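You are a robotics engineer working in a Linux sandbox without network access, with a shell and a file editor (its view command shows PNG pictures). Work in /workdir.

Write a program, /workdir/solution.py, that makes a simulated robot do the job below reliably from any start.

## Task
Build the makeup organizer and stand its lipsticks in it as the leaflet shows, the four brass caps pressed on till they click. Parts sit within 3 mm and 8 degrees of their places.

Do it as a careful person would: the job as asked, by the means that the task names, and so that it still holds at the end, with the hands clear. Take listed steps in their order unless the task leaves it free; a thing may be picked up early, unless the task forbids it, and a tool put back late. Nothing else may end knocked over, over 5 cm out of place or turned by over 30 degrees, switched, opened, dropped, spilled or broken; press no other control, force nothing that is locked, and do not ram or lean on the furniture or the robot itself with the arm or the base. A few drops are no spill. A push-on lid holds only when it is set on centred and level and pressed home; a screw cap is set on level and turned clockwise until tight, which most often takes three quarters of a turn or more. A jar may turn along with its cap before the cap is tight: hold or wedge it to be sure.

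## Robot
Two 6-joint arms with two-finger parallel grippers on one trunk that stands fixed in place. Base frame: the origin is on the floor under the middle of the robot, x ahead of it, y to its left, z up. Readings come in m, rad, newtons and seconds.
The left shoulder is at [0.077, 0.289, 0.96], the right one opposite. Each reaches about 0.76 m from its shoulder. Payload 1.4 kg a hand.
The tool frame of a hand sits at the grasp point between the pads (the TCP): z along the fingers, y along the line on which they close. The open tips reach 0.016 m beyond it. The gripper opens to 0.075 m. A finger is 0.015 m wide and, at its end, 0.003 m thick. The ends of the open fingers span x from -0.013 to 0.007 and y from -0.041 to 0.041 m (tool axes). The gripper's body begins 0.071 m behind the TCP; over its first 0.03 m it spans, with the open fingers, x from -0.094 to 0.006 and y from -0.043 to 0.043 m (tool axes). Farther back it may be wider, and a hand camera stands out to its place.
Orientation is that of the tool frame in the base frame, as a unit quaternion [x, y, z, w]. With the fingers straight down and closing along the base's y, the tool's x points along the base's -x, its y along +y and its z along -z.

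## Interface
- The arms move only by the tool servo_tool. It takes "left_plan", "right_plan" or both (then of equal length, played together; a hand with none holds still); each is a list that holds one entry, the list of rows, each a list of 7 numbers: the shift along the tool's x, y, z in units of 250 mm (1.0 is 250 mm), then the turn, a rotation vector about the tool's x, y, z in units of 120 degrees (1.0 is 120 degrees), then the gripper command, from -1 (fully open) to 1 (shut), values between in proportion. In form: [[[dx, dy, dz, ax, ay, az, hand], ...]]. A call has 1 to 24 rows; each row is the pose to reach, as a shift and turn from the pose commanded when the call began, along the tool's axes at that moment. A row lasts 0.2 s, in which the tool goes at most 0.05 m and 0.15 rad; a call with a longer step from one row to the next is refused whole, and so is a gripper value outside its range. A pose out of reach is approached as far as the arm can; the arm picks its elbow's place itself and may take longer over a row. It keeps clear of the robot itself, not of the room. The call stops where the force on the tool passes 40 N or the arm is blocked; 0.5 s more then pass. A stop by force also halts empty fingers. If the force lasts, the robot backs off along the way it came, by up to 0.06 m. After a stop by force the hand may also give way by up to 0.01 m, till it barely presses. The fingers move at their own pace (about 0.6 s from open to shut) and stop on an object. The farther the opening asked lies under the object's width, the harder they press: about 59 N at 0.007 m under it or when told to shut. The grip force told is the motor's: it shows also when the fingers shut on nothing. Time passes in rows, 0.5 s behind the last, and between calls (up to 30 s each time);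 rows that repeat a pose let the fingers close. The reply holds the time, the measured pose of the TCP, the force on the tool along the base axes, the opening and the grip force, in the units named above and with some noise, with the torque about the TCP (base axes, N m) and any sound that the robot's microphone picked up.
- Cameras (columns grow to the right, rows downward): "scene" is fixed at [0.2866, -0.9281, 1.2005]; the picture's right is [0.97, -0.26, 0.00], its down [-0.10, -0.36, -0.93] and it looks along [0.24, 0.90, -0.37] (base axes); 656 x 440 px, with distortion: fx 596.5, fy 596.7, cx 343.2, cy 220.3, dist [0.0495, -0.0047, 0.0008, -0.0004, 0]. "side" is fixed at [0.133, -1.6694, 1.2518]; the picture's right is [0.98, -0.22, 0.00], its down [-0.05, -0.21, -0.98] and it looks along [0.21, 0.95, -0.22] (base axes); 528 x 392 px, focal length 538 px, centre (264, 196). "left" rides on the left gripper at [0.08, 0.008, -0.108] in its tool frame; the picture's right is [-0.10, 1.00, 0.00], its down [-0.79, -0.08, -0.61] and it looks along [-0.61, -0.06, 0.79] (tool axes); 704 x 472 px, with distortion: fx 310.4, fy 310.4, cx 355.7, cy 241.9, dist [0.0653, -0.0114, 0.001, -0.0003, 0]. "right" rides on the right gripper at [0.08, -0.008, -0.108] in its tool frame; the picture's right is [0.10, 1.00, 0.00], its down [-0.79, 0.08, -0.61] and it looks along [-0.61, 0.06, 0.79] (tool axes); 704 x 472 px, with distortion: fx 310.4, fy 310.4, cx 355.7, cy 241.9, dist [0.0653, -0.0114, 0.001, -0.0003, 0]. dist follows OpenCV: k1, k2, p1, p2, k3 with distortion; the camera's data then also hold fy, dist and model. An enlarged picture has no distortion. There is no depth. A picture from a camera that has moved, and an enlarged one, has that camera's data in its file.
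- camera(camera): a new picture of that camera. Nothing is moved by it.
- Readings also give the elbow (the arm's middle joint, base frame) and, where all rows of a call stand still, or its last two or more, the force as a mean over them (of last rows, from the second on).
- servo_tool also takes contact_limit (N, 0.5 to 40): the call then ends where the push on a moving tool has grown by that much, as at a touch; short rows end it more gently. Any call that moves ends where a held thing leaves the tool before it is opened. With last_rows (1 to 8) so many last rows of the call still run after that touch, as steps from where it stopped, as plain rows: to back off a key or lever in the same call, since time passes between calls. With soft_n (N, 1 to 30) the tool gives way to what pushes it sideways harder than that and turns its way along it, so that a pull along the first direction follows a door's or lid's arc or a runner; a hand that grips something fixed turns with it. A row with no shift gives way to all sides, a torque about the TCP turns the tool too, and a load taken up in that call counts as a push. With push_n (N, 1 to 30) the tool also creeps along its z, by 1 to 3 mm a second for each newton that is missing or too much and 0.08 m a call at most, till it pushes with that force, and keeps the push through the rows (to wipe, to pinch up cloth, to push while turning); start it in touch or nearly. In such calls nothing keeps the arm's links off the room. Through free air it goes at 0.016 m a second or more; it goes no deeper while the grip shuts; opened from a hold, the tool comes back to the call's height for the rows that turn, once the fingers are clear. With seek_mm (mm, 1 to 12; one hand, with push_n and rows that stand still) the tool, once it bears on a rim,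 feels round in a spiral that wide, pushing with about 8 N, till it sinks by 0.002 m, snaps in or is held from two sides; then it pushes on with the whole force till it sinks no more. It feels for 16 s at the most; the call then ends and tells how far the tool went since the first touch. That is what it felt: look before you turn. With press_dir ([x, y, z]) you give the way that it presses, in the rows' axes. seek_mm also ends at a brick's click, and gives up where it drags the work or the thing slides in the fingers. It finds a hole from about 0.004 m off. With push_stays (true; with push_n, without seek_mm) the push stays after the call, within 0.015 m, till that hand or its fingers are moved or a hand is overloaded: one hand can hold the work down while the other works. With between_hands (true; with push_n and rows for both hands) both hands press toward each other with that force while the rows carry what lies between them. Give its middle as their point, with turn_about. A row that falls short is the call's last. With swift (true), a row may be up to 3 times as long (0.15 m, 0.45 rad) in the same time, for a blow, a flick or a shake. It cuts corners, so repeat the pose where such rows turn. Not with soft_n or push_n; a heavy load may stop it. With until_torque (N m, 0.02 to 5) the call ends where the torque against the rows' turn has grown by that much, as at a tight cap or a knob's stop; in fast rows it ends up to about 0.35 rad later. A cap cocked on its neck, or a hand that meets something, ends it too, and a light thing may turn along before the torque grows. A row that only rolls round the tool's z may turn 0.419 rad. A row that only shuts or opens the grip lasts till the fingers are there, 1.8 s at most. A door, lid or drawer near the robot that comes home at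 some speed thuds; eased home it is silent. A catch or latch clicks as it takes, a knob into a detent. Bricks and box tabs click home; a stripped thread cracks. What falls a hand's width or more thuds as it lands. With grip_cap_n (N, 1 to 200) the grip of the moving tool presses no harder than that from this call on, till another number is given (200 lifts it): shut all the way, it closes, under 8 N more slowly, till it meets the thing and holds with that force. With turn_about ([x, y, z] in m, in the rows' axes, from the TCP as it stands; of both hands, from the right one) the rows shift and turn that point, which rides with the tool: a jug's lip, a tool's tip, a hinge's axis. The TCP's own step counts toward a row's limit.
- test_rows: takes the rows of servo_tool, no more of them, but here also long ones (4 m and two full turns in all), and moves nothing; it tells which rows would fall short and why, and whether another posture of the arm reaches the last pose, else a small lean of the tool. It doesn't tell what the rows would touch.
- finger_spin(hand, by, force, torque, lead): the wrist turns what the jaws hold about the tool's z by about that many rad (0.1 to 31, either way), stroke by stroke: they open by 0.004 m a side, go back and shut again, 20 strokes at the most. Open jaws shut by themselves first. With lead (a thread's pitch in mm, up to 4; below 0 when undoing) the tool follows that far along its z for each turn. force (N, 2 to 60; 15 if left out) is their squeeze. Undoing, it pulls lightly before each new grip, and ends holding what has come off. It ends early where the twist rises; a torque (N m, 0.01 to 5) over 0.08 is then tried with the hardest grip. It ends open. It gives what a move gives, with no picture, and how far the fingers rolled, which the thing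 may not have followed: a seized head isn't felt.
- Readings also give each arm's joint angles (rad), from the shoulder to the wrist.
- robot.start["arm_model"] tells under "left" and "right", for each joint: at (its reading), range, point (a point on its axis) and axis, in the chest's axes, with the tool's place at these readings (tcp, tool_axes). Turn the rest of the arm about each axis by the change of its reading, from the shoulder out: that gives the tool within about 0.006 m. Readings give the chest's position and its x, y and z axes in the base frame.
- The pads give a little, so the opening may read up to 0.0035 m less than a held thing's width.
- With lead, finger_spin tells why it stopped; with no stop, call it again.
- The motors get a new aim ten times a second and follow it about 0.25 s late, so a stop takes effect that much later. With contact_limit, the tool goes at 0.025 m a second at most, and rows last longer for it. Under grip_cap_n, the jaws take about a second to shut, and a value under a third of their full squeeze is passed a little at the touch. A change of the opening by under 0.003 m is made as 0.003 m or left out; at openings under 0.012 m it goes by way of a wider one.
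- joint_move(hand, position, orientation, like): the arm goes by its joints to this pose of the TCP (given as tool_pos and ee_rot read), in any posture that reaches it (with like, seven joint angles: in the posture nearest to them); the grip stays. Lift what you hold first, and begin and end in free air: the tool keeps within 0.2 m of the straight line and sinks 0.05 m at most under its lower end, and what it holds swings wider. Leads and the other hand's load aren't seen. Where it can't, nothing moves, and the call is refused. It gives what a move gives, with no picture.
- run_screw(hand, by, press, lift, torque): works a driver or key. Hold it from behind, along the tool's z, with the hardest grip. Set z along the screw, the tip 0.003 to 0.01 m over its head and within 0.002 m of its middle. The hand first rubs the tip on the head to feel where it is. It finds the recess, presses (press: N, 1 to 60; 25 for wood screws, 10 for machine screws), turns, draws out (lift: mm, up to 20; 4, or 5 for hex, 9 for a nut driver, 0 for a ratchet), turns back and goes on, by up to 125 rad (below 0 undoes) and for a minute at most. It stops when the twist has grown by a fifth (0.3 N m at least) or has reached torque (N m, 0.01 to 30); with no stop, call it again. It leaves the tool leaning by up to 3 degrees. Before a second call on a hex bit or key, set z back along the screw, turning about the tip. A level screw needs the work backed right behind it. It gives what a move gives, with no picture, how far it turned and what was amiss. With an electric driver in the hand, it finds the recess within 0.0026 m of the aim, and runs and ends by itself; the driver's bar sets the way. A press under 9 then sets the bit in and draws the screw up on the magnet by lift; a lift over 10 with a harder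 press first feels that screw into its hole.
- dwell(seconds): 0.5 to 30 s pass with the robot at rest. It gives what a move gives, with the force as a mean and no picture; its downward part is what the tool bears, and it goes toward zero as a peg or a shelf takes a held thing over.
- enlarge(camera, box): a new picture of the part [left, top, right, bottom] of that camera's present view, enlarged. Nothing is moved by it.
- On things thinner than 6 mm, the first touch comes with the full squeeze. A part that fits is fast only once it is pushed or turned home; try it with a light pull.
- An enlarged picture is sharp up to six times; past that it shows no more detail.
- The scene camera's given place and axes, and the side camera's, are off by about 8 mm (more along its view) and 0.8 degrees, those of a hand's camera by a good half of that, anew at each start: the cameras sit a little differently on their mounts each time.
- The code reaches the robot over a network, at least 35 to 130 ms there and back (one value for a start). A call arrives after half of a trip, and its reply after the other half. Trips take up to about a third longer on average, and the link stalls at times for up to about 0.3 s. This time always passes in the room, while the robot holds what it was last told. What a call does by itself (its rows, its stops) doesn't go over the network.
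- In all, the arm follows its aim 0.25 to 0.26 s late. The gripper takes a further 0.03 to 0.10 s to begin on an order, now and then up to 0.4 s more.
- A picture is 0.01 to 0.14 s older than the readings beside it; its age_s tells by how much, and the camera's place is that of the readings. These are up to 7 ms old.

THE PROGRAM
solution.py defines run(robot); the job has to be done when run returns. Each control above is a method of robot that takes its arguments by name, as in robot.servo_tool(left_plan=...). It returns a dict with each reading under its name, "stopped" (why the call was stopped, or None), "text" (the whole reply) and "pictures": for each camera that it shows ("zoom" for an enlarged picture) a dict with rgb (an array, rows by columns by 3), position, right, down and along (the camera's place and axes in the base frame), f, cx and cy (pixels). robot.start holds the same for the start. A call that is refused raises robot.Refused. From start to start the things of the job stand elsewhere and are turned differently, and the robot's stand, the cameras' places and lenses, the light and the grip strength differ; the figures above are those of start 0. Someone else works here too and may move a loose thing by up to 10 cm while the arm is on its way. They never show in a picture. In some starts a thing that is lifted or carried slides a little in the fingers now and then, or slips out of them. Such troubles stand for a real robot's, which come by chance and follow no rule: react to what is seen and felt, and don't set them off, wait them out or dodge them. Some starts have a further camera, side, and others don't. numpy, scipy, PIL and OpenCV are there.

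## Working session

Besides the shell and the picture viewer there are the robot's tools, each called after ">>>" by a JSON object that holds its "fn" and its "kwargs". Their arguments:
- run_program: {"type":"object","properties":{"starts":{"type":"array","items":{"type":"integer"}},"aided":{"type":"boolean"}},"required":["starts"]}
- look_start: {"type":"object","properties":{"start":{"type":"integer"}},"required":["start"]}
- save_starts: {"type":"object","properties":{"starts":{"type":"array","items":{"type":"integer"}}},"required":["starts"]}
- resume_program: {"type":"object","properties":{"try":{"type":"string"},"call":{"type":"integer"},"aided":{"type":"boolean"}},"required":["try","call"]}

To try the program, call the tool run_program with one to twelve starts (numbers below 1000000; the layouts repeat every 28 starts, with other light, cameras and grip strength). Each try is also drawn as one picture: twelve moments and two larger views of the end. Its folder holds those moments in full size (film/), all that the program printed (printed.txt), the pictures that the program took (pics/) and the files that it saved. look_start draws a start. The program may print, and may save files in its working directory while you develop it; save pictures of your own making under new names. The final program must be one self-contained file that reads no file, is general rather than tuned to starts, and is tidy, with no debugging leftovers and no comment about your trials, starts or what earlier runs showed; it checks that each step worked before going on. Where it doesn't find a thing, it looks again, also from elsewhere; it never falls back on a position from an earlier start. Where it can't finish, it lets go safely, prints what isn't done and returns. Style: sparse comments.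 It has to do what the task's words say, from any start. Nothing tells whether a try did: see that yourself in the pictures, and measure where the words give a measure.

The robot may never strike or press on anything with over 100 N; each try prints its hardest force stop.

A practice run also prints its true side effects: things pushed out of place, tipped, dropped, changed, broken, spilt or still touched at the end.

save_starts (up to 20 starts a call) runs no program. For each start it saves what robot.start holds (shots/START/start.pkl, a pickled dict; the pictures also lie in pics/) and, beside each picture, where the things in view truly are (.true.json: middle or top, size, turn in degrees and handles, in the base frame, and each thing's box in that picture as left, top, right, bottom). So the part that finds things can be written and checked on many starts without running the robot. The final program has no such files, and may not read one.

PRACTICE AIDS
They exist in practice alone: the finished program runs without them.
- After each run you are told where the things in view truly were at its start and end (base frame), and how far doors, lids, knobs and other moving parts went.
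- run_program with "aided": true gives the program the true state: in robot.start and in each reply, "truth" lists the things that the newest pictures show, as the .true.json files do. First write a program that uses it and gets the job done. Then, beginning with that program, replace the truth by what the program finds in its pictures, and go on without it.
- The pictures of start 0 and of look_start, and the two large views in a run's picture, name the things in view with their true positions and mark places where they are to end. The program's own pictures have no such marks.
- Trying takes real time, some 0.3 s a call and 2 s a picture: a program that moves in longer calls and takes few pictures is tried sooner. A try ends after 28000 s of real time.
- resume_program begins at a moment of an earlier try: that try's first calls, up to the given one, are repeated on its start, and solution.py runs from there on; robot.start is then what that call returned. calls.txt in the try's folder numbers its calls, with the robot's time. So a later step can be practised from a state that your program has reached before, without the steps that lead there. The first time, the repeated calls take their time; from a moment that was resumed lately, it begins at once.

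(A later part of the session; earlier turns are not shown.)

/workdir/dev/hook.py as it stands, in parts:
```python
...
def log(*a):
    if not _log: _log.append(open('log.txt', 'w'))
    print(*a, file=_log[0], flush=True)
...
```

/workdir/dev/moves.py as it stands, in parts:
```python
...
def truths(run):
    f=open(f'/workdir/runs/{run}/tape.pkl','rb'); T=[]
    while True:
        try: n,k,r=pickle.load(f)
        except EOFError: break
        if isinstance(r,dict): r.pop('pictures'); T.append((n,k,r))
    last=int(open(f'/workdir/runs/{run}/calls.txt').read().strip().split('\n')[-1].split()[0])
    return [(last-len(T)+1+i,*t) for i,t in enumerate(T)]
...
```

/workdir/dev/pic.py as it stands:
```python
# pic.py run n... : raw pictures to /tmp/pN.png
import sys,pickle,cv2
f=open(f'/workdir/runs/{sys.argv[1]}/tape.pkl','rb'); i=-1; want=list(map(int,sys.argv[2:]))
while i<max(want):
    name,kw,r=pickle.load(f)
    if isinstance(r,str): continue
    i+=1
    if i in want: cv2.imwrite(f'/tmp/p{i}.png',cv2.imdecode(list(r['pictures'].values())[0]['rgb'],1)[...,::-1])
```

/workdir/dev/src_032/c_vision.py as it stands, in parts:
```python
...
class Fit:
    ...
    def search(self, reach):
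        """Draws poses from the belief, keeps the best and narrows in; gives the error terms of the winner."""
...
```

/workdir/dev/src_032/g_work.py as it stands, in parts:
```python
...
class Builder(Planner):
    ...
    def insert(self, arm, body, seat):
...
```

```bash
cd /workdir; cat dev/src/e_scene.py
```

```text
# ---------------------------------------------------------------- the table and what is on it

ON_TABLE = np.array([1, 1, 0, 0, 0, 1])
IN_SLOT = (.4, 1, .2, .3, 1, .4)
LEANING = turn(EX * -30 * DEG)
HALF_TURNS = {BASE: spin(np.pi), DECK: spin(np.pi), DRAWER: mm(0, 15.2, 0) @ spin(np.pi)}
KNOB = np.array([[0, -58, 23], [4, -58, 23], [-4, -58, 23], [0, -58, 27]]) * MM
CELL = 5 * MM
GRID = np.stack(np.meshgrid(np.arange(.1, 1.05, CELL), np.arange(-1, 1, CELL), TABLE), -1)[:, :, 0]


def cells(P):
    return np.rint((P[..., :2] - GRID[0, 0, :2]) / CELL).clip(0, np.array(GRID.shape[1::-1]) - 1).astype(np.int32)


class Scene:
    def __init__(self, robot):
        self.robot, self.belief, self.arms, self.bodies = robot, Belief(), [], []
        self.arms = [Arm(self, name) for name in ('left', 'right')]
        self.fixed = [Camera(self.belief, None, picture_pose(picture), [10, 10, 18, .9, .9, .9], name, picture)
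                      for name, picture in robot.start['pictures'].items() if name in ('scene', 'side')]
        self.base, self.deck = self.add('base', BASE), self.add('deck', DECK)
        self.drawers = [self.add('drawer', DRAWER) for _ in range(2)]
        self.leaflet = self.add('leaflet', LEAFLET)
        self.racks = [self.add('wall rack', WALL_RACK), self.add('mirror rack', MIRROR_RACK)]
        self.walls = [self.add('wall', WALL, self.racks[0], x) for x in (0, 45, 90)]
        self.shorts = [self.add('short divider', SHORT, self.racks[0], x) for x in (130, 170)]
        self.long, self.mirror = self.add('long divider', LONG, self.racks[1], 0), self.add('mirror', MIRROR, self.racks[1], 40)
        self.cup = self.add('cup', CUP)
        self.lipsticks = [self.add(shape.colour + ' lipstick', shape) for shape in LIPSTICKS]
        self.caps = [self.add('cap', CAP) for _ in range(4)]
        self.bare, self.glimpses, self.seen, self.sounds = np.zeros(GRID.shape[:2], np.uint8), [], [], ''

    def add(self, name, shape, rack=None, x=0):
        body = Body(self.belief, name, shape)
        if rack:
            across = spin(-90 * DEG * (shape.high[0] > shape.high[1]))
            body.put(rack, mm(x, 0, 5) @ across, IN_SLOT, inv(across) @ mm(0, 0, 5))
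            body.play = (1, 3, .3, .5, 5, 1), inv(across)
        self.bodies.append(body)
        return body

    def family(self, body):
        return [body] + [b for child in self.bodies if child.parent is body for b in self.family(child)]

    def call(self, name, **arguments):
        reply = getattr(self.robot, name)(**arguments)
        self.sounds += str(reply.get('heard', ''))
        if 'left_tool_pos' in reply:
            for arm in self.arms:
                arm.read(reply)
        return reply

    def shoot(self, camera, points=None):
        """A picture; enlarged about the points, if any."""
        if points is None:
            picture = self.call('camera', camera=camera.name)['pictures'][camera.name]
        else:
            plain = camera.plain
            u, size = plain.project(apply(inv(camera.pose()), points)), np.array([plain.w, plain.h])
            half = size / 2 * np.clip(((np.ptp(u, axis=0) + 30) / size).max(), .3 if camera.parent else .18, 1)
            middle = ((u.max(0) + u.min(0)) / 2).clip(half, size - half)
            box = np.r_[middle - half, middle + half].round().astype(int).tolist()
            picture = self.call('enlarge', camera=camera.name, box=box)['pictures']['zoom']
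        for arm in self.arms:
            if arm.camera is camera:
                arm.note(arm.ideal_ik(picture_pose(picture) @ inv(arm.mount))[0])
        view = View(picture, camera)
        if len(camera.samples) < 4 and points is None:
            grid = np.stack(np.meshgrid(np.linspace(.36, .74, 30), np.linspace(-.5, .6, 60), TABLE), -1).reshape(-1, 3)
            grid = grid[~hidden(camera.pose()[:3, 3], grid, *self.blockers())]
            rgb = view.at(view.image * view.valid[..., None], view.project(apply(inv(camera.pose()), grid)))
            camera.samples.append(rgb[rgb.min(1) > 10])
            rgb = np.vstack(camera.samples)
            if len(rgb) > 30:
                blue = rgb[:, 2] / rgb[:, 0]
                camera.table_colour = np.median(rgb[blue > .93 * np.percentile(blue, 75)], axis=0)
        return view

    def blockers(self):
        others = [(b, b.shape, b.pose(), .7 * MM) for b in self.bodies if b.known] + [(None, PEDESTAL, I4, 5 * MM)]
        for arm in self.arms:
            others += [(arm.fingers, shape, T, MM) for shape, T in hand(arm.tool.pose(), arm.gap)]
        return others, np.vstack([arm.balls(arm.q) for arm in self.arms])

    def open_pixels(self, view):
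        """Mask of the pixels that nothing known accounts for."""
        others, balls = self.blockers()
        eye = view.camera.pose()[:3, 3]
        arms = [(BALL, pose(b)) for b in balls if np.linalg.norm(b - eye) > .2]
        return view.valid > view.cover([(shape, T) for _, shape, T, _ in others] + arms, 4)

    def guesses(self, view, body, free, rest):
        """Poses on the table at which the body and what it carries would fill a patch of their colours."""
        family, back = self.family(body), inv(view.camera.pose())
        places = [rest @ inv(body.pose()) @ b.pose() for b in family]
        inner = [apply(T, b.shape.inner[:12 + 48 // len(family)]) for b, T in zip(family, places)]
        hull = np.vstack([apply(T, b.shape.bulk) for b, T in zip(family, places)])
        hull = hull[ConvexHull(hull).vertices]
        hull, centre, size = hull[thin(len(hull), 24)], np.vstack(inner).mean(0), np.linalg.norm(np.vstack(inner).std(0))
        likes = [view.like(b.shape.colour) * free for b in family]
        fills = [(like - .8 * view.like('table') - .3) * free for like in likes]
        around = np.max(likes, axis=0) / min(len(family), 2) + (1 - view.like('table')) * free * (.8 if body.shape is CAP else .1)
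        turns = rest is not I4 or len(body.shape.boxes) > 0
        count, Z = 6000 // len(family) if turns else 600, np.zeros((0, 3))
        for like, points in zip(likes, inner):
            u = np.argwhere(cv2.blur(like, (3, 3)) > .6)[:, ::-1]
            if len(u):
                yaw = RANDOM.uniform(-np.pi, np.pi, count) * turns
                point = points[RANDOM.integers(len(points), size=count)]
                P = view.ground(u[RANDOM.integers(len(u), size=count)], TABLE + point[:, 2:])
                Z = np.r_[Z, np.c_[(P - np.einsum('nij,nj->ni', spin(yaw)[:, :3, :3], point - centre))[:, :2], yaw]]
        rose = spin(np.arange(16) * 22.5 * DEG)[:, :2, 0]

        def placed(Z):
            return pose(np.c_[Z[:, :2], np.full(len(Z), TABLE)]) @ spin(Z[:, 2]) @ pose(-centre * [1, 1, 0])

        def best(Z, margin, most):
            Z = Z[(Z[:, 0] > .2) & (Z[:, 0] < .9) & (abs(Z[:, 1]) < .85)]
            T, kept = back @ placed(Z), []
            rim = view.project(apply(T, hull))
            rim = np.take_along_axis(rim, (rim @ rose.T).argmax(1)[..., None], 1)
            rim = np.concatenate([rim + margin * rose, (rim + np.roll(rim, 1, 1)) / 2 + margin * unit(rose + np.roll(rose, 1, 0))], 1)
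            values = np.hstack([view.at(fill, view.project(apply(T, points))) for fill, points in zip(fills, inner)])
            score = values.mean(1) / np.maximum((values != 0).mean(1), .6) / .7 - view.at(around, rim).mean(1)
            while len(kept) < most and score.max(initial=0) > .05:
                z = Z[score.argmax()]
                kept.append([*z, score.max()])
                score[(np.linalg.norm(Z[:, :2] - z[:2], axis=1) < size) & (abs(wrap(Z[:, 2] - z[2])) < 40 * DEG)] = -9
            return np.reshape(kept, (-1, 4))

        Z = best(Z, 5, 10)
        for share in (.2, .1, .04):
            noise = RANDOM.normal(size=(120, 1, 3)) * share * [size, size, turns] * (np.arange(120) > 0)[:, None, None]
            Z = best((Z[:, :3] + noise).reshape(-1, 3), 3, 8)
        return [(z[3], T @ rest) for z, T in zip(Z, placed(Z)) if z[3] > max(.3, .7 * Z[0, 3])]

    def find(self, view, body, rests=(I4,)):
        """Looks for a body anywhere on the table."""
        family = self.family(body)
        before, saved, results = (body.parent, body.known), self.belief.save(), []
        for b in family:
            b.known = False
        free = self.open_pixels(view)
        guesses = [(*guess, rest) for rest in rests for guess in self.guesses(view, body, free, rest)]
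        for b in family:
            b.known = True
        for score, T, rest in sorted(guesses, key=lambda g: -g[0])[:4]:
            self.belief.restore(saved)
            body.put(None, T, [100, 100, .2, .1, .1, 60 * bool(len(body.shape.boxes))], inv(rest))
            fit = Fit(view, family, self.blockers)
            found = fit.run(.58, 8) and fit.evidence > min(body.shape.radius * (700 if len(body.shape.boxes) else 400) + 2, 45)
            log('   guess', body.name, round(score, 2), T[:2, 3], round(heading(T) / DEG), found, round(fit.quality, 2), fit.count, round(fit.evidence))
            if found:
                results.append((fit.evidence * score, self.belief.save()))
        self.belief.restore(max(results, key=lambda r: r[0])[1] if results else saved)
        if results:
            body.sense, body.credit = 0, 1
            self.check_sense(view, body)
        else:
            body.parent = before[0]
            for b in family:
                b.known = before[1]
        return bool(results)

    def check_sense(self, view, body):
        """Weighs a body's pose against the one turned half round, which looks much the same."""
        if body.shape not in HALF_TURNS or body.sense > 60:
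            return
        saved, evidence = self.belief.save(), []
        for T in (I4, HALF_TURNS[body.shape]):
            body.shift(T)
            body.blur(ON_TABLE)
            fit = Fit(view, [body], self.blockers)
            fit.run()
            knob = view.project(apply(inv(view.camera.pose()) @ body.pose(), KNOB))
            shows = body.shape is DRAWER and ~body.shape.hides(apply(inv(body.pose()), view.camera.pose()[:3, 3]), KNOB - EY * 4 * MM)
            evidence.append(fit.evidence + 10 * (view.at((view.like('gold') - .4 * view.like('pink') - .4 * view.like('table')) * view.valid, knob) * shows).sum())
            self.belief.restore(saved)
        body.sense += evidence[0] - evidence[1]
        log('   sense', body.name, np.round(evidence), round(body.sense))
        if body.sense < 0:
            body.shift(HALF_TURNS[body.shape])
            body.blur(ON_TABLE)
            body.sense *= -1

    def refit(self, view, body, quality):
        """Fits a body that may have moved; True if it then matches clearly better."""
        saved, results = self.belief.save(), []
        for _ in range(3):
            body.blur(*body.play)
            fit = Fit(view, [b for b in self.family(body) if b.known], self.blockers)
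            if fit.run(max(.42, quality + .08)):
                results.append((fit.evidence, self.belief.save()))
            self.belief.restore(saved)
            if fit.quality > .62:
                break
        if results:
            self.belief.restore(max(results, key=lambda r: r[0])[1])
        return bool(results)

    def gone(self, view, body):
        """Whether something else shows where the body should be."""
        X = apply(body.pose(), body.shape.inner[:60])
        others, balls = self.blockers()
        X = X[~hidden(view.camera.pose()[:3, 3], X, [o for o in others if o[0] not in self.family(body)], balls)]
        u = view.project(apply(inv(view.camera.pose()), X))
        others = ('table', 'wood', 'white') if body.shape in LIPSTICKS + [CUP] else ('table',)
        return view.at(np.max([view.like(colour) for colour in others], 0) * view.valid, u).sum() > 14 + 4 * len(others[1:])

    def look(self, camera, points=None):
        """Takes a picture and fits what is known to it. Gives the view and the bodies that were confirmed."""
        view = self.shoot(camera, points)
        self.seen = self.digest(view)
        return view, self.seen

    def digest(self, view):
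        camera = view.camera
        for arm in self.arms:
            if arm.camera is camera and arm.aligned < 2 and arm.gap > .074:
                arm.aligned += bool(Fit(view, [arm.fingers], lambda: ([], np.zeros((0, 3)))).run(.6))
                log('  fingers', arm.aligned, twist(inv(arm.mount) @ camera.local) / np.repeat([MM, DEG], 3))
        C = np.array([apply(inv(camera.pose()) @ b.pose(), b.shape.centre) for b in self.bodies])
        shown = [b for b, c, u in zip(self.bodies, C, view.project(C)) if b.known and c[2] > 0 and b is not self.leaflet
                 and (abs(u - [view.w / 2, view.h / 2]) < np.array([view.w, view.h]) / 2 + b.shape.radius / c[2] * view.f).all()]
        saved, fit = self.belief.save(), Fit(view, shown, self.blockers)
        if not shown or not fit.run(0):
            return []
        log('  look', camera.name, ' '.join('%s %.2f/%d' % (b.name[:8], q, n) for b, q, n in zip(shown, fit.qualities, fit.amounts) if n))
        quality, amount = dict(zip(shown, fit.qualities)), dict(zip(shown, fit.amounts))
        for body in shown:
            family = [b for b in self.family(body) if b in shown]
            quality[body] = max(quality[body], sum(quality[b] * amount[b] for b in family) / (sum(amount[b] for b in family) + 1e-9))
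        seen = [b for b in shown if quality[b] > .5 and amount[b] > 6]
        missed = [b for b in shown if quality[b] <= .5 and amount[b] > 10]
        if missed:
            self.belief.restore(saved)
            if seen and not Fit(view, seen, self.blockers).run():
                seen = []
        for body in missed if camera.parent else ():
            if body.known and body.play and amount[body] > 16 and self.refit(view, body, quality[body]):
                seen.append(body)
                log('   refit', body.name)
            elif self.gone(view, body):
                body.credit -= body.parent is None
                log('   missed', body.name, body.credit)
                if body.credit <= 0 and body.parent is None:
                    for b in self.family(body):
                        b.known = False
            elif quality[body] > .36 and amount[body] > 40 and Fit(view, [body], self.blockers).run(.36):
                seen.append(body)
                log('   faint', body.name)
        for body in seen:
            body.credit = min(body.credit + 1, 2)
            self.check_sense(view, body)
        for a, b in itertools.permutations(self.caps, 2):
            if a.known and b.parent is None and np.linalg.norm(a.pose()[:3, 3] - b.pose()[:3, 3]) < .011:
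                b.known = False
        return seen

    def scan(self, camera):
        """Looks, and searches the picture for whatever is missing."""
        view = self.look(camera)[0]
        for body in self.bodies:
            if not body.known and body.parent is None and body is not self.leaflet:
                self.find(view, body)
        if not self.leaflet.known:
            self.glimpses.append((view, inv(camera.pose()), self.open_pixels(view) * (view.like('paper') - view.like('table') - .15)))
        if camera.parent:
            self.bare |= view.at(view.like('table') * view.valid, view.project(apply(inv(camera.pose()), GRID))) > .6
        view.maps = {}
        return view

    def find_leaflet(self):
        """The pose at which the leaflet covers its print, and no more, in all pictures so far."""
        x, z = (a.ravel() for a in np.meshgrid(np.linspace(-.22, .22, 12), np.linspace(-.02, .3, 9)))
        points, inside = apply(LEANING, np.c_[x, 0 * x, z]), (abs(x) < .2) & (z > 0)
        points[:, 2] = points[:, 2].clip(0)
        Z = RANDOM.uniform([.55, -.35, -130 * DEG], [.92, .5, -50 * DEG], (3000, 3))
        for size in (.03, .015, .006, 0):
            T = pose(np.c_[Z[:, :2], np.full(len(Z), TABLE + .005)]) @ spin(Z[:, 2])
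            score = sum(view.at(chart, view.project(apply(back @ T, points))) @ (2. * inside - 1)
                        for view, back, chart in self.glimpses)
            best = np.argsort(-score)[:12]
            Z = np.vstack([Z[best], (Z[best] + RANDOM.normal(size=(50, 12, 3)) * size * [1, 1, 4]).reshape(-1, 3)])
        log('leaflet', Z[0], score.max())
        # The outline then settles on the edges between the sheet and whatever is not white.
        Z, points = Z[:1], apply(LEANING, np.c_[x, 0 * x, z].clip([-.2, 0, 0], [.2, 0, .3])[~inside])
        outward = apply(LEANING, np.c_[np.sign(x) * (abs(x) > .2), 0 * x, -1. * (z < 0)][~inside])
        for size in (.03, .02, .01, .005, .003):
            Z = np.vstack([Z, (Z + RANDOM.normal(size=(600 // len(Z), len(Z), 3)) * size * [.5, 1, 3]).reshape(-1, 3)])
            T = pose(np.c_[Z[:, :2], np.full(len(Z), TABLE + .005)]) @ spin(Z[:, 2])
            score = sum(np.sign(d) * view.at(view.image[..., 0] * (chart != 0), view.project(apply(back @ T, points - outward * d))).sum(1)
                        for view, back, chart in self.glimpses for d in (-.012, -.005, .005, .012))
            Z = Z[np.argsort(-score)[:10]]
        self.leaflet.put(None, T[score.argmax()] @ LEANING, 0)
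        self.leaflet.known, self.glimpses = True, []
        log('leaflet', Z[0], score.max())

    def table_mask(self):
        count, labels, sizes, _ = cv2.connectedComponentsWithStats(cv2.morphologyEx(self.bare, cv2.MORPH_OPEN, np.ones((5, 5))))
        mask = np.zeros_like(self.bare)
        if count > 1:
            inside = np.argwhere(labels == 1 + sizes[1:, cv2.CC_STAT_AREA].argmax())[:, ::-1]
            cv2.fillConvexPoly(mask, cv2.convexHull(inside.astype(np.int32)), 1)
        return cv2.erode(mask, np.ones((7, 7))) > 0
```

```bash
cd /workdir; cat > dev/drawers.py <<'E'
import sys,glob,re,numpy as np
sys.path.insert(0,'/workdir/dev'); from moves import truths; from final import rel
for run in sorted(glob.glob(f'/workdir/runs/{sys.argv[1]}_start*'),key=lambda r:int(r.split('start')[1])):
    T={i:r.get('truth',[]) for i,n,k,r in truths(run.split('/')[-1])}; n=0; out=[]; push=None
    vec=lambda l:np.array(l.split('[')[1].split(']')[0].split(),float)
    for l in open(run+'/log.txt'):
        m=re.search(r'picture (\d+)',l)
        if m: n=int(m[1])
        if l.startswith('push '): push=l.split()[1][0]+l.split()[3]
        if l.startswith('placed drawer'): out.append('\n   ')
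        if '  pushed' in l: y=vec(l)
        if 'inspected drawer' in l and push:
            b=[t for t in T.get(n,[]) if 'base' in t['name']]; d=[t for t in T.get(n,[]) if 'deck' in t['name']]
            c=[rel(t,b[0])-[*rel(d[0],b[0])[:2]/2,0,0,0] for t in T.get(n,[]) if 'drawer' in t['name']] if b and d else []
            c=sorted([v for v in c if abs(abs(v[0])-50)<8 and v[2]>770],key=lambda v:v[0])
            out.append('%s t%.0f,%.0f v%.1f%s T%s;'%(push,y[1],y[2],-vec(l)[2],'' if 'drawer True' in l else '?','/'.join('%.1f'%(v[1]+5.4) for v in c))); push=None
    print(run.split('start')[1],' '.join(out))
E
python dev/drawers.py 032
```

```text
112 
    r42 t-0,2 v-1.8 T-4.5; 
    
    l35 t-0,4 v-3.0 T-4.5/-5.8; l42 t-1,-3 v2.5 T-4.6/0.2; r42 t0,-4 v2.5 T-3.6/0.2; l35 t-3,0 v2.5 T-3.6/0.2; r35 t-3,-3 v2.5 T-3.6/0.2; l47 t-0,-6 v2.5 T-3.6/0.2; l42 t-1,-3 v2.4 T-0.1/-0.2; r42 t2,14 v2.3 T-0.2/-0.2; l47 t0,10 v2.5 T-0.1/-0.2; r47 t3,12 v2.4 T-0.2/-0.2; l35 t-1,10 v2.5 T-0.6/-0.7; r35 t-3,-3 v2.5 T-0.6/-0.7;
113 
114 
    l42 t1,-1 v2.7 T0.1; l47 t4,14 v2.6 T0.1; l35 t-2,-3 v2.2 T-0.4; l51 t2,-4 v2.7 T-0.4; l54 t1,-7 v2.7 T-0.4; l57 t2,-7 v2.7 T0.6; 
    
    l42 t1,1 v1.6 T0.2/0.6; l47 t2,12 v3.2 T0.1/-0.4; l51 t2,-5 v1.9 T0.1/-0.4;
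115 
    l42 t2,1 v3.0 T-1.8; l42 t0,-1 v4.6 T-2.3; l42 t1,-2 v2.7 T-0.0; l42 t0,-4 v2.5 T-0.0; l42 t-1,-2 v1.9 T-0.0; l42 t-1,2 v1.2 T-0.0; 
    l42 t0,-1 v1.6 T-3.0/-0.0; l47 t2,-5 v1.4 T-3.0/-0.0;
116 
    r42 t1,2 v-3.0 T-5.5; r42 t2,-0 v2.4 T0.4; l42 t1,-4 v2.1 T0.4; r42 t1,-4 v2.7 T0.4; l35 t-3,-3 v2.3 T0.4; r35 t-3,-4 v2.1 T0.4; 
    l35 t-0,2 v-2.8 T0.4/-4.8; r42 t2,-2 v2.5 T0.4/0.3; l42 t1,-1 v2.3 T0.4/0.3; r35 t-2,-2 v2.3 T0.4/0.3; l35 t-3,-3 v2.4 T0.4/0.3; r35 t-3,-2 v2.3 T0.4/0.3;
117 
    l42 t2,1 v1.9 T-0.3; l42 t0,-3 v2.7 T-0.1; r42 t0,-4 v2.6 T-0.1; l47 t1,-5 v2.7 T0.9; r47 t0,-6 v2.6 T0.9; l35 t-3,-3 v2.5 T0.9; 
    r42 t1,4 v-1.2 T-4.4/0.9; r42 t-0,-3 v3.0 T-0.1/0.9; r35 t-1,12 v2.8 T0.1/0.9; r47 t-0,9 v2.6 T0.0/0.8; l42 t-1,-4 v2.5 T0.0/0.8; l35 t-0,10 v2.5 T-0.5/0.3; r42 t-1,-5 v2.4 T-0.5/0.3;
118 
    
    r42 t1,2 v2.2 T0.2; r42 t1,-3 v2.4 T0.2; l42 t1,-2 v2.3 T0.2; r47 t2,10 v2.3 T-0.4; l47 t-1,8 v2.2 T-0.4; r35 t-2,-3 v2.2 T-0.4; 
    l35 t-3,3 v-4.2 T-0.4/-6.3; l42 t1,-1 v2.5 T-0.4/0.8; r42 t1,-4 v2.4 T-0.4/0.8; l47 t1,-4 v2.8 T-0.4/0.8; r35 t-3,-3 v2.4 T-0.4/0.8; l35 t-2,-1 v2.7 T-0.4/0.8;
119 
    l42 t-0,-2 v2.3 T0.3; l47 t4,16 v2.5 T0.2; l35 t-5,-6 v3.1 T0.2; l51 t2,13 v3.0 T0.2; l54 t3,13 v3.3 T0.4; l57 t4,16 v2.4 T0.4; 
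    l35 t-4,-2 v1.8 T0.4/-0.9; l47 t0,11 v2.5 T-3.3/0.2; l42 t3,15 v2.4 T-3.8/-0.3; l51 t4,16 v2.3 T-3.8/-0.3; l54 t5,15 v2.8 T-3.8/0.7; l57 t2,-6 v0.5 T-4.3/-1.9;
120 
    l51 t-0,-4 v4.8 T0.4; l51 t2,-5 v4.8 T0.4; l47 t2,-3 v4.8 T0.3; l42 t1,-3 v4.6 T-0.1; l54 t1,10 v4.6 T-0.1; l54 t2,-6 v3.9 T-0.0; 
    l42 t0,-2 v2.6 T-0.5/0.1; l47 t4,15 v2.2 T-0.5/0.1; l51 t3,14 v2.5 T0.5/0.1; l35 t1,13 v2.5 T0.5/0.1; l54 t5,16 v2.3 T0.5/0.1; l57 t6,20 v2.7 T-0.0/-0.4;
121 
    l42 t2,-1 v2.7 T-0.6; l35 t-2,-2 v2.0 T-0.6; l47 t2,-5 v2.7 T-0.6; l51 t2,-4 v2.2 T-0.9; l54 t1,-4 v2.1 T-0.9; l57 t2,-3 v2.2 T-0.9; 
    l42 t-2,-4 v1.3 T-2.8/-0.9;
124 
    
    
    
    
    l42 t1,-2 v2.9 T0.4; r42 t0,10 v2.7 T0.4; r47 t-1,8 v2.9 T0.4; l47 t1,-5 v2.9 T0.4; l35 t-1,-1 v2.3 T-0.2; r51 t0,-8 v2.3 T-0.2; 
    r42 t1,5 v-4.7 T-7.7/-0.2; l42 t1,-3 v2.4 T-0.0/-0.2; r42 t-0,-5 v2.7 T-0.0/-0.2; r47 t-1,8 v2.5 T-0.0/0.6; l47 t3,-3 v2.4 T0.4/0.6; l47 t1,-5 v2.6 T-0.0/0.2; l35 t-2,-1 v2.5 T-0.5/-0.3; r51 t-0,-8 v2.4 T0.0/-0.3; r51 t0,-7 v2.4 T-0.9/-0.7;
134 
    l35 t-1,1 v-3.9 T-6.5; r42 t0,-3 v2.3 T0.5; l42 t0,-4 v2.9 T0.5; r47 t1,9 v2.4 T0.5; l47 t0,-5 v2.3 T0.5; r35 t-2,-3 v2.2 T0.5; 
    r42 t1,5 v-0.9 T-3.2/-0.0;
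```

```bash
cd /workdir; cat dev/src/d_arm.py
```

```text
# ---------------------------------------------------------------- the arms

LOW = np.array([-2.583, -1.536, .035, -1.536, .035, -2.059])
HIGH = np.array([3.019, 2.059, 3.054, 1.536, 3.107, 2.059])
ZERO = np.array([0, 0, 90, 90, 90, 0]) * DEG
UPPER_ARM, FOREARM, FOREARM_BEND = .264, np.hypot(.245, .06), np.arctan2(.06, .245)
STIFFNESS = np.array([80, 80, 80, 10, 10, 10])
FRICTION = np.array([6, 13.8, 8.8, 5.4, 7, 6]) * MM
BACKLASH = np.array([2.1, .6, 0, 0, .7, .6]) * MM
FINGERS_DOWN = np.diag([-1., 1, -1, 1])
STRETCHED = .67
OPEN = .075
LOOSE = (8, 8, 0, 0, 0, 8), I4


def tool_pose(p, yaw, tilt):
    """Fingers down, then tilted toward the direction yaw (degrees)."""
    return pose(p) @ spin(np.multiply(yaw, DEG)) @ turn(np.multiply.outer(tilt, -EY * DEG)) @ FINGERS_DOWN


def between(A, B, shares):
    d = twist(inv(A) @ B)
    return A @ pose(np.outer(shares, d[:3])) @ turn(np.outer(shares, d[3:]))


def hand(T, gap):
    return [(FINGERS[k], T @ pose(np.multiply.outer(gap * k / 2, EY))) for k in (1, -1)] + [(PALM, T)]


def picture_pose(picture):
    u, _, vt = np.linalg.svd(np.column_stack([picture[k] for k in ('right', 'down', 'along')]))
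    return pose(picture['position'], u @ vt)


class Camera(Frame):
    def __init__(self, belief, parent, T, sigma, name, picture):
        super().__init__(belief, parent, T, sigma)
        self.name, self.plain, self.samples, self.table_colour = name, View(picture, self), [], np.array([95., 115, 140])


class Body(Frame):
    def __init__(self, belief, name, shape, parent=None, T=I4):
        super().__init__(belief, parent, T)
        self.name, self.shape, self.known = name, shape, False
        self.sense, self.credit, self.play = 0, 0, LOOSE


class Arm:
    """Kinematics with the estimated errors, and moves that allow for the joints' friction and softness."""

    def __init__(self, scene, name):
        self.scene, self.name, self.side = scene, name, 1 if name == 'left' else -1
        belief, start, s = scene.belief, scene.robot.start, self.side
        self.axes = np.array([[0, 0, -s], EY, EY, EY, [s, 0, 0], [0, 0, s]], float)
        self.nominal = np.array([mm(60, 300 * s, 960), mm(20, 0, 0), mm(0, 0, 264), mm(245, 0, 60), mm(0, 0, -74), I4,
                                 mm(-44, 0, -166.3) @ FINGERS_DOWN])
        self.shoulder, self.links = self.nominal[0, :3, 3], []
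        for T, axis, shift, lean, offset in zip(self.nominal, [*self.axes, EZ], ((12, 8, 5), 3, 4, 4, 3, 3, 4),
                                                (.8, .3, .4, .4, .4, .4, .4), (.8, .8, .8, 2.4, 2.4, 2.4, 0)):
            self.links.append(Frame(belief, self.links[-1] if self.links else None, T,
                                    np.r_[np.broadcast_to(shift, 3), np.hypot(lean, offset * axis)]))
        self.tool = self.links[-1]
        model = start['arm_model'][name]
        chest = pose(start['chest position'], np.transpose(start['chest axes']))
        mount = inv(chest @ pose(model['tcp'], np.transpose(model['tool_axes']))) @ picture_pose(start['pictures'][name])
        self.mount = pose(mount[:3, 3], Rotation.from_matrix(mount[:3, :3]).as_matrix())
        self.camera = Camera(belief, self.tool, self.mount, [3.5, 3.5, 7, .5, .5, .5], name, start['pictures'][name])
        self.fingers, self.aligned = Body(belief, 'fingers', FINGER_EDGES, self.tool), 0
        self.fingers.blur([.4, .4, .4, 1, 1, 1])
        self.reading, self.slack, self.way, self.bias = None, np.zeros(6), np.zeros(6), np.zeros(6)
        self.command, self.lost, self.squeeze, self.opening = None, True, 200, OPEN
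        self.held, self.weight, self.sag = None, 0., np.zeros(6)
        self.read(start)

    def chain(self, q, links=None):
        """Poses after each joint, and of the tool."""
        links = [link.local for link in self.links] if links is None else links
        joints, poses = turn((q - ZERO)[..., None] * self.axes), [I4]
        for j in range(6):
            poses.append(poses[-1] @ links[j] @ joints[..., j, :, :])
        return poses[1:] + [poses[-1] @ links[6]]

    def ideal_ik(self, T):
        x, z = T[..., :3, 0], T[..., :3, 2]
        wrist = T[..., :3, 3] - .1663 * z - .044 * x - self.shoulder
        bearing = np.arctan2(wrist[..., 1], wrist[..., 0])
        out = unit(wrist * [1, 1, 0])
        across = out[..., [1, 0, 2]] * [-1, 1, 1]
        pitch = np.arctan2((z * out).sum(-1), -z[..., 2])
        u = (wrist * out).sum(-1) - .02 - .074 * np.sin(pitch)
        v = wrist[..., 2] + .074 * np.cos(pitch)
        span = np.hypot(u, v)
        d = span.clip(.05, .5145)
        q2 = np.arctan2(u, v) - np.arccos((d * d + UPPER_ARM ** 2 - FOREARM ** 2) / (2 * d * UPPER_ARM))
        q3 = np.arccos((d * d - UPPER_ARM ** 2 - FOREARM ** 2) / (2 * UPPER_ARM * FOREARM)) + FOREARM_BEND
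        n = out * np.cos(pitch)[..., None] + EZ * np.sin(pitch)[..., None]
        roll = np.arctan2((np.cross(n, x) * z).sum(-1), -(n * x).sum(-1))
        swing = np.arcsin((z * across).sum(-1).clip(-1, 1))
        q = np.stack([-self.side * bearing, q2, q3, np.pi - pitch - q2 - q3, np.pi / 2 + self.side * swing,
                      self.side * roll], -1)
        limits = np.minimum(q - LOW, HIGH - q) - [0, .05, .05, .05, .3, .05]
        return q, np.minimum(limits.min(-1), np.minimum(6 * (.505 - span), 3 * (span - .19)))

    def solve(self, T, rounds=4):
        """Joint angles that truly bring the tool to T, and the room left to the limits (negative: out of reach)."""
        q, room = self.ideal_ik(self.nominal[0] @ inv(self.links[0].local) @ T)
        for _ in range(rounds):
            q, room = self.ideal_ik(self.chain(q, self.nominal)[6] @ inv(self.chain(q)[6]) @ T)
        return q, room

    def motion(self, q, point, links=None):
        """How each joint moves a point of the tool and turns the tool: (..., 6 joints, 6)."""
        P = self.chain(q, links)
        axes = np.stack([T[..., :3, :3] @ axis for T, axis in zip(P, self.axes)], -2)
        levers = np.stack([apply(P[6], point) - T[..., :3, 3] for T in P[:6]], -2)
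        return np.concatenate([np.cross(axes, levers), axes], -1)

    def read(self, reply):
        """Merges the fine reading of the position with the coarse ones of the angles."""
        q = np.array(reply[self.name + '_joint angles'])[[0, 1, 3, 4, 5, 6]]
        T, trust = self.chain(q, self.nominal)[6], np.repeat([12, 1], 3)
        turned = Rotation.from_quat(reply[self.name + '_ee_rot']) * Rotation.from_matrix(T[:3, :3].T)
        error = np.r_[reply[self.name + '_tool_pos'] - T[:3, 3], turned.as_rotvec()] * trust
        J = self.motion(q, np.zeros(3), self.nominal) * trust
        self.note(q + np.linalg.solve(J @ J.T + np.eye(6), J @ error))
        self.gap = reply[self.name + '_finger_gap']

    def note(self, reading):
        change = reading - (reading if self.reading is None else self.reading)
        self.slack = np.clip(self.slack + change, -BACKLASH, BACKLASH)
        self.reading, self.q = reading, reading - self.slack
        for link, axis, angle, moved in zip(self.links, self.axes, self.q - ZERO, abs(change)):
            link.joint = turn(axis * angle)
            link.blur(np.r_[0, 0, 0, axis * np.sqrt(.07 ** 2 * moved + .03 ** 2 * min(moved / .01, 1))])
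        self.tool.blur(np.repeat([.8, .1], 3) * np.sqrt(np.linalg.norm(change)))

    def balls(self, q):
        """Centres of the balls that enclose the arm."""
        P = self.chain(q)
        p = [T[..., :3, 3] for T in P]
        bend = apply(P[2], np.array([.06, 0, .06]))
        return np.array([p[1] + (p[2] - p[1]) * s for s in np.linspace(.2, 1, 5)]
                        + [bend + (p[3] - bend) * s for s in np.linspace(0, 1, 5)]
                        + [p[4], apply(P[3], np.array([.055, 0, -.074])), apply(P[6], np.array([-.044, 0, -.125]))])

    def solids(self, q, gap, load=None):
        T = self.chain(q)[6]
        return hand(T, gap) + [(BALL, pose(c)) for c in self.balls(q)[2:]] + ([(load.shape, T @ load.local)] if load else [])

    def give(self, q, force, point):
        """How far the joints yield when the tool exerts a force at one of its points."""
        return self.motion(q, point)[..., :3] @ force / STIFFNESS

    def send(self, commands, **options):
        poses, last = [], self.chain(self.command, self.nominal)[6]
        for T in self.chain(commands, self.nominal)[6]:
            d = twist(inv(last) @ T)
            n = int(max(np.linalg.norm(d[:3]) / .049, np.linalg.norm(d[3:]) / .147)) + 1
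            poses.extend(between(last, T, np.arange(1, n + 1) / n))
            last = T
        last, self.command = self.chain(self.command, self.nominal)[6], commands[-1]
        for k in range(0, len(poses), 24):
            rows = twist(inv(last) @ np.array(poses[k:k + 24])) / np.repeat([.25, 120 * DEG], 3)
            rows = np.c_[rows, np.full(len(rows), 1 - 2 * self.opening / OPEN)]
            reply = self.scene.call('servo_tool', **{self.name + '_plan': [rows.round(7).tolist()]}, **options)
            last = poses[k:k + 24][-1]
            if reply['stopped'] or 'out of reach' in reply['text']:
                self.command, self.lost, self.sag = self.reading, True, np.zeros(6)
                raise Stopped(f'the {self.name} arm was stopped: {reply["stopped"] or "out of reach"}')
        return reply

    def take_command(self):
        """After a stop the commanded pose is unknown; this sets it anew."""
        T = self.chain(self.reading + self.sag, self.nominal)[6]
        try:
            self.scene.call('joint_move', hand=self.name, position=T[:3, 3].tolist(),
                            orientation=Rotation.from_matrix(T[:3, :3]).as_quat().tolist())
            self.lost = False
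        except self.scene.robot.Refused:
            pass
        self.command, self.bias = self.ideal_ik(T)[0], np.zeros(6)

    def play(self, path, push=None, point=np.zeros(3), rest=2, free=True):
        """Runs through the joint angles, one set a row. In free air the lag that is left is learnt."""
        path = np.array(path)
        sag = np.zeros_like(path)
        if self.held:
            sag += self.give(path, EZ * self.weight, apply(self.held.local, self.held.shape.centre))
        if push is not None:
            sag += self.give(path, push, point)
        share = np.minimum(np.arange(1, len(path) + 1) / min(len(path), 6), 1)[:, None]
        sag += (1 - share) * (self.sag - sag[0])
        q, lag, travel, commands = self.q, self.command - self.q - self.sag, np.zeros(6), []
        for target, yielded in zip(path, sag):
            moves = abs(target - q) > .4 * MM
            way = np.where(moves, np.sign(target - q), self.way)
            travel = travel * (way == self.way) + abs(target - q) * moves
            self.way, q = way, np.where(moves, target, q)
            lag = np.where(moves, self.bias + way * FRICTION, lag)
            commands.append(q + lag + yielded)
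        before, self.sag = self.q, sag[-1]
        reply = self.send(np.array(commands + commands[-1:] * rest))
        self.slack = np.where(travel > 10 * MM, self.way * BACKLASH, self.slack)
        self.q = self.reading - self.slack
        if free and self.q[2] > STRETCHED - .07:
            news = (self.command - self.q - self.sag - self.way * FRICTION - self.bias).clip(-3 * MM, 3 * MM)
            moved = (travel > 10 * MM) | ((self.q - before) * self.way > .7 * MM)
            stuck = ~moved & (travel > 0)
            self.bias = self.bias + np.where(moved, .2 * news, stuck * .5 * self.way * np.minimum(travel, 2 * MM))
        return reply

    def glide(self, via, pace=1., **options):
        """Moves through the given joint angles, slowing toward the end."""
        via = np.array([self.q, *via])
        fine = np.vstack([np.linspace(a, b, 8, endpoint=False) for a, b in zip(via, via[1:])] + [via[-1:]])
        T = self.chain(fine)[6]
        d = twist(inv(T[:-1]) @ T[1:])
        rows = np.r_[0, np.cumsum(np.maximum(np.linalg.norm(d[:, :3], axis=1) / .04, np.linalg.norm(d[:, 3:], axis=1) / .125))]
        share = np.linspace(0, 1, int(rows[-1] / pace * 1.15) + 3)[1:]
        share = np.interp(share, [0, .75, 1], [0, .85, 1])
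        return self.play(np.column_stack([np.interp(share * rows[-1], rows, x) for x in fine.T]), **options)

    def line(self, *targets, pace=.4, strict=True, **options):
        """Moves the tool straight through the targets; unless strict, as near to them as the arm can."""
        corners = [self.tool.pose(), *targets]
        q, room = self.solve(np.concatenate([between(a, b, np.arange(1, 7) / 6) for a, b in zip(corners, corners[1:])]))
        if strict and room.min() < -.06:
            raise Trouble(f'out of the {self.name} arm\'s reach')
        return self.glide(q.clip(LOW + .02, HIGH - .02), pace, **options)

    def rise(self, height):
        self.line(lifted(self.tool.pose(), height), pace=.25, strict=False)

    def settle(self, T, point, tolerance, tries=3):
        """Nudges the tool till a point of it is within the tolerance of where the pose T has it."""
        for k in range(tries + 1):
            now = self.tool.pose()
            miss = np.linalg.norm(np.r_[apply(now, point) - apply(T, point), twist(inv(now) @ T)[3:] * .03])
            if miss < tolerance or k == tries:
                return miss
            q = self.solve(T)[0]
            # A nearly straight elbow hardly moves the tool, and does not follow small orders.
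            self.play([q + (q[2] < STRETCHED - .07) * np.clip(self.q[2] - q[2], -.03, .03) * np.array([0, -.49, 1, -.51, 0, 0])])

    def relax(self):
        """Takes the push off whatever the tool touches."""
        start, self.way, self.sag = self.command, np.zeros(6), np.zeros(6)
        self.send(start + np.minimum(np.arange(1, 5) / 3, 1)[:, None] * (self.q + self.bias - start))

    def grip(self, opening, squeeze=None):
        self.opening = float(np.clip(opening, 0, OPEN))
        options = {} if squeeze in (None, self.squeeze) else {'grip_cap_n': squeeze}
        self.squeeze = squeeze or self.squeeze
        return self.send(self.command[None], **options)
```

```bash
cd /workdir; grep -A14 -m2 "^push " runs/032_start114/log.txt | cut -c1-150 | tail -15; cat dev/src/fz_fit.py; cat dev/l.sh
```

```text
push left tilt 47 cost 0.6 []
  look left base 0.55/335 deck 0.77/339 drawer 0.30/135 wall rac 0.15/1 wall 0.70/47 wall 0.73/35 wall 0.70/33 mirror 0.94/63 cap 0.81/18 cap 0.63/38 
   refit drawer
  picture 427
  look left base 0.51/316 deck 0.81/352 drawer 0.43/177 wall 0.66/58 wall 0.82/41 wall 0.71/35 long div 0.82/30 mirror 0.79/3 cap 0.67/28 cap 0.77/10
   refit drawer
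  picture 429
   pushed [ 0.42  3.33 14.35  2.45 -0.28 -0.42]
   pushed [-1.81  3.62 13.72  1.7  -1.18  1.41]
  look left base 0.79/251 deck 0.80/443 drawer 0.41/88 wall rac 0.72/45 wall 0.80/18 wall 0.84/16 wall 0.83/17 short di 0.70/38 short di 0.85/25 mirro
   faint drawer
  picture 439
   inspected drawer True False [-0.4  -1.21 -2.62 -0.01 -1.71 -0.05] [0.29 0.21 0.1  0.1  0.1  0.31]
TROUBLE the drawer is not shut 
CHECKPOINT 439  cpu 148 rss 256


# ---------------------------------------------------------------- fitting a part in

ALONG, ACROSS, YAW = np.eye(6)[[0, 1, 5]]
# Length, bearing from the leading corner to the other, and tilt of the plates that go in corner first.
LEAD_IN = {WALL: (.11, -90 * DEG, 3 * DEG), LONG: (.083, 0, 5 * DEG), MIRROR: (.14, 0, 3 * DEG)}


class Fitting:
    """A held part on its way into a seat. Its state is the shift and turn of a frame on it from that frame's place."""

    def __init__(self, arm, body, seat, attempt):
        self.arm, self.body, self.seat, self.attempt = arm, body, seat, attempt
        self.aim, self.push, self.span = np.array([0, 0, seat.mouth + 5 * MM, 0, 0, 0]), np.zeros(3), 0
        self.frame, self.lever = mm(0, 60, 23) @ seat.axes if seat.short else I4, body.shape.radius
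        if body.shape in LEAD_IN:
            self.lever, bearing, tilt = LEAD_IN[body.shape]
            self.aim[[0, 4]] = 5 * MM, -tilt
            frames = spin(bearing + np.pi * np.arange(2 - (body.shape is WALL))) @ pose(-EX * self.lever / 2)
            self.frame = frames[arm.solve(self.tool(self.aim, frames))[1].argmax()]
        self.foot = apply(body.local, self.frame[:3, 3])

    def state(self):
        return twist(inv(self.seat.pose() @ self.frame) @ self.body.pose() @ self.frame)

    def height(self, axis):
        state = self.state()
        return state[axis] + max(-state[4] * self.span, 0)

    def tool(self, state, frame=None):
        frame = self.frame if frame is None else frame
        return self.seat.pose() @ frame @ pose(state[:3]) @ turn(state[3:]) @ inv(self.body.local @ frame)

    def drive(self, state, rest=2):
        axes = (self.seat.pose() @ self.frame)[:3, :3]
        self.arm.play([self.arm.solve(self.tool(state))[0]], axes @ self.push, self.foot, rest, free=False)
        log('     drive', state / np.repeat([MM, DEG], 3), self.state() / np.repeat([MM, DEG], 3))

    def rub(self, axis, point, swept):
        """Slides the caught part toward a state under a light push; True if it gets past the catch."""
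        now, top, scale = self.state(), self.height(axis), np.array([1, 1, 1, 1, 1, self.lever])
        target = np.where(swept, now, self.aim)
        target[axis] = now[axis] - 5 * MM
        ahead = miss = (point - now) * swept * scale
        for k in range(7):
            target += unit(miss) / scale * (1.5 + .3 * k) * MM
            self.drive(target, 1)
            if self.height(axis) < top - 1.5 * MM:
                self.aim = np.where(swept, self.state(), self.aim)
                return True
            miss = (point - self.state()) * swept * scale
            if miss @ unit(ahead) < .3 * MM:
                break
        return False

    def waypoints(self, sweeps):
        for sweep in sweeps:
            yield self.aim
            sweep = sweep / [1, 1, 1, 1, 1, self.lever] * (2.5 + .8 * self.attempt) * MM
            yield from self.aim + np.outer((1, -1) if (self.aim - self.state()) @ sweep > 0 else (-1, 1), sweep)

    def advance(self, axis, enough, end, *sweeps):
        """Lowers one coordinate toward the end till it is low enough. Where the part catches, it is swept about."""
        points, caught = iter(()), np.inf
        while self.height(axis) > enough:
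            before, target = self.height(axis), self.aim.copy()
            target[axis] = max(self.state()[axis] - 8 * MM, end)
            wanted = self.state()[axis] - target[axis]
            self.drive(target)
            if self.height(axis) < max(before - max(wanted / 3, MM), enough):
                continue
            if self.height(axis) < caught - 4 * MM:
                points, caught = self.waypoints(sweeps), self.height(axis)
            if not any(self.rub(axis, point, np.any(sweeps, 0)) for point in points):
                log('   caught', axis, self.state() / np.repeat([MM, DEG], 3))
                return False
        self.aim[axis] = self.state()[axis] - MM
        log('   passed', axis, self.state() / np.repeat([MM, DEG], 3))
        return True

    def lead_in(self):
        """One corner goes in and along to the slot's end; then the other is swung over the slot."""
        mouth = self.seat.mouth
        if not self.advance(2, mouth - 2.8 * MM, mouth - 6 * MM, ACROSS):
            return False
        if self.body.shape is not LONG:
            self.aim[1] = self.state()[1]
        self.aim[2] = max(self.state()[2], mouth - 5 * MM) - MM
        self.push = -EX * .8 - EZ * .3
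        self.advance(0, 1.2 * MM, -2 * MM, *[ACROSS] * (self.body.shape is LONG))
        self.aim[[0, 1, 4]] = -MM, self.state()[1], -min(mouth / 2.4, 4 * MM) / self.lever
        self.span = self.lever
        self.advance(2, mouth - min(mouth / 3, 3.5 * MM), mouth - 10 * MM, YAW)
        self.aim[[0, 4]], self.push = (self.state()[0] + .3 * MM, 0), np.zeros(3)
        return True

    def run(self):
        """True if the part went in."""
        seat, shape = self.seat, self.body.shape
        sweeps = [ALONG, ACROSS] if shape in (SHORT, DRAWER) or self.attempt % 2 == 0 else [(ALONG + s * ACROSS) * .7 for s in (1, -1)]
        if shape in LEAD_IN and not self.lead_in() or shape is SHORT and not self.advance(2, 19.5 * MM, 0, ACROSS, ALONG):
            return False
        sweeps = [YAW] if shape in LEAD_IN else [] if shape in LIPSTICKS or not seat.mouth else sweeps + [YAW] * (shape is DECK)
        enough = seat.short + min((seat.mouth - seat.short) * .55, 12 * MM)
        if seat.mouth and not self.advance(2, enough, seat.short - 3 * MM, *sweeps):
            return False
        if shape in LIPSTICKS and seat.parent:
            self.advance(2, 6 * MM, 3 * MM)
            self.aim[2] = 2 * MM
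            self.arm.settle(self.tool(self.aim), self.foot, .8 * MM, 4)
        elif shape is not CAP or not seat.parent:
            self.advance(2, seat.short + .6 * MM, seat.short - 3 * MM)
        return True
# l.sh run [from to]: the log between two call numbers
awk -v a=${2:-0} -v b=${3:-99999} '/picture|CHECKPOINT/{n=$2} n>=a&&n<=b&&!/guess|sense|  look|picture|in hand|fingers|^missing|^leaflet|^END|CHECKPOINT/{print n": "$0}' /workdir/runs/$1/log.txt | sed -E 's/ sd \[.*//; s/([0-9]\.[0-9])[0-9]+/\1/g; s/ +/ /g' | cut -c1-150
```

```bash
cd /workdir; grep -nE "plan drawer|picture" runs/032_start114/log.txt | grep -A6 "plan drawer" | head -30 | cut -c1-100; python dev/pic.py 032_start114 427 439; python - <<'E'
import cv2,numpy as np
ims=[cv2.imread(f) for f in ('/tmp/p427.png','runs/032_start114/o427.jpg','/tmp/p439.png','runs/032_start114/o439.jpg')]
ims=[cv2.resize(i,None,fx=1.3,fy=1.3,interpolation=cv2.INTER_CUBIC) for i in ims]
cv2.imwrite('/tmp/m.png',np.vstack([np.hstack(ims[:2]),np.hstack(ims[2:])]))
E
```

```text
470:plan drawer left row 103 tilt 10 skew 0 0 cost 0.4 0.3 0.7 seat []
473:  picture 381
475:  picture 383
480:  picture 391
483:  picture 394
485:  picture 396
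488:  picture 397
--
597:plan drawer left row 137 tilt 28 skew 0 0 cost 0.5 0.4 3.7 park [0.48 0.48] 150 []
599:  picture 500
601:  picture 502
605:  picture 512
608:  picture 514
612:  picture 523
615:plan drawer left row 39 tilt 20 skew 0 0 cost 0.4 0.3 0.7 seat []
617:  picture 525
619:  picture 527
625:  picture 536
632:plan drawer left row 40 tilt 28 skew 0 0 cost 0.3 0.3 0.7 seat []
635:  picture 538
638:  picture 540
643:  picture 548
648:  picture 549
651:  picture 550
654:  picture 553
```

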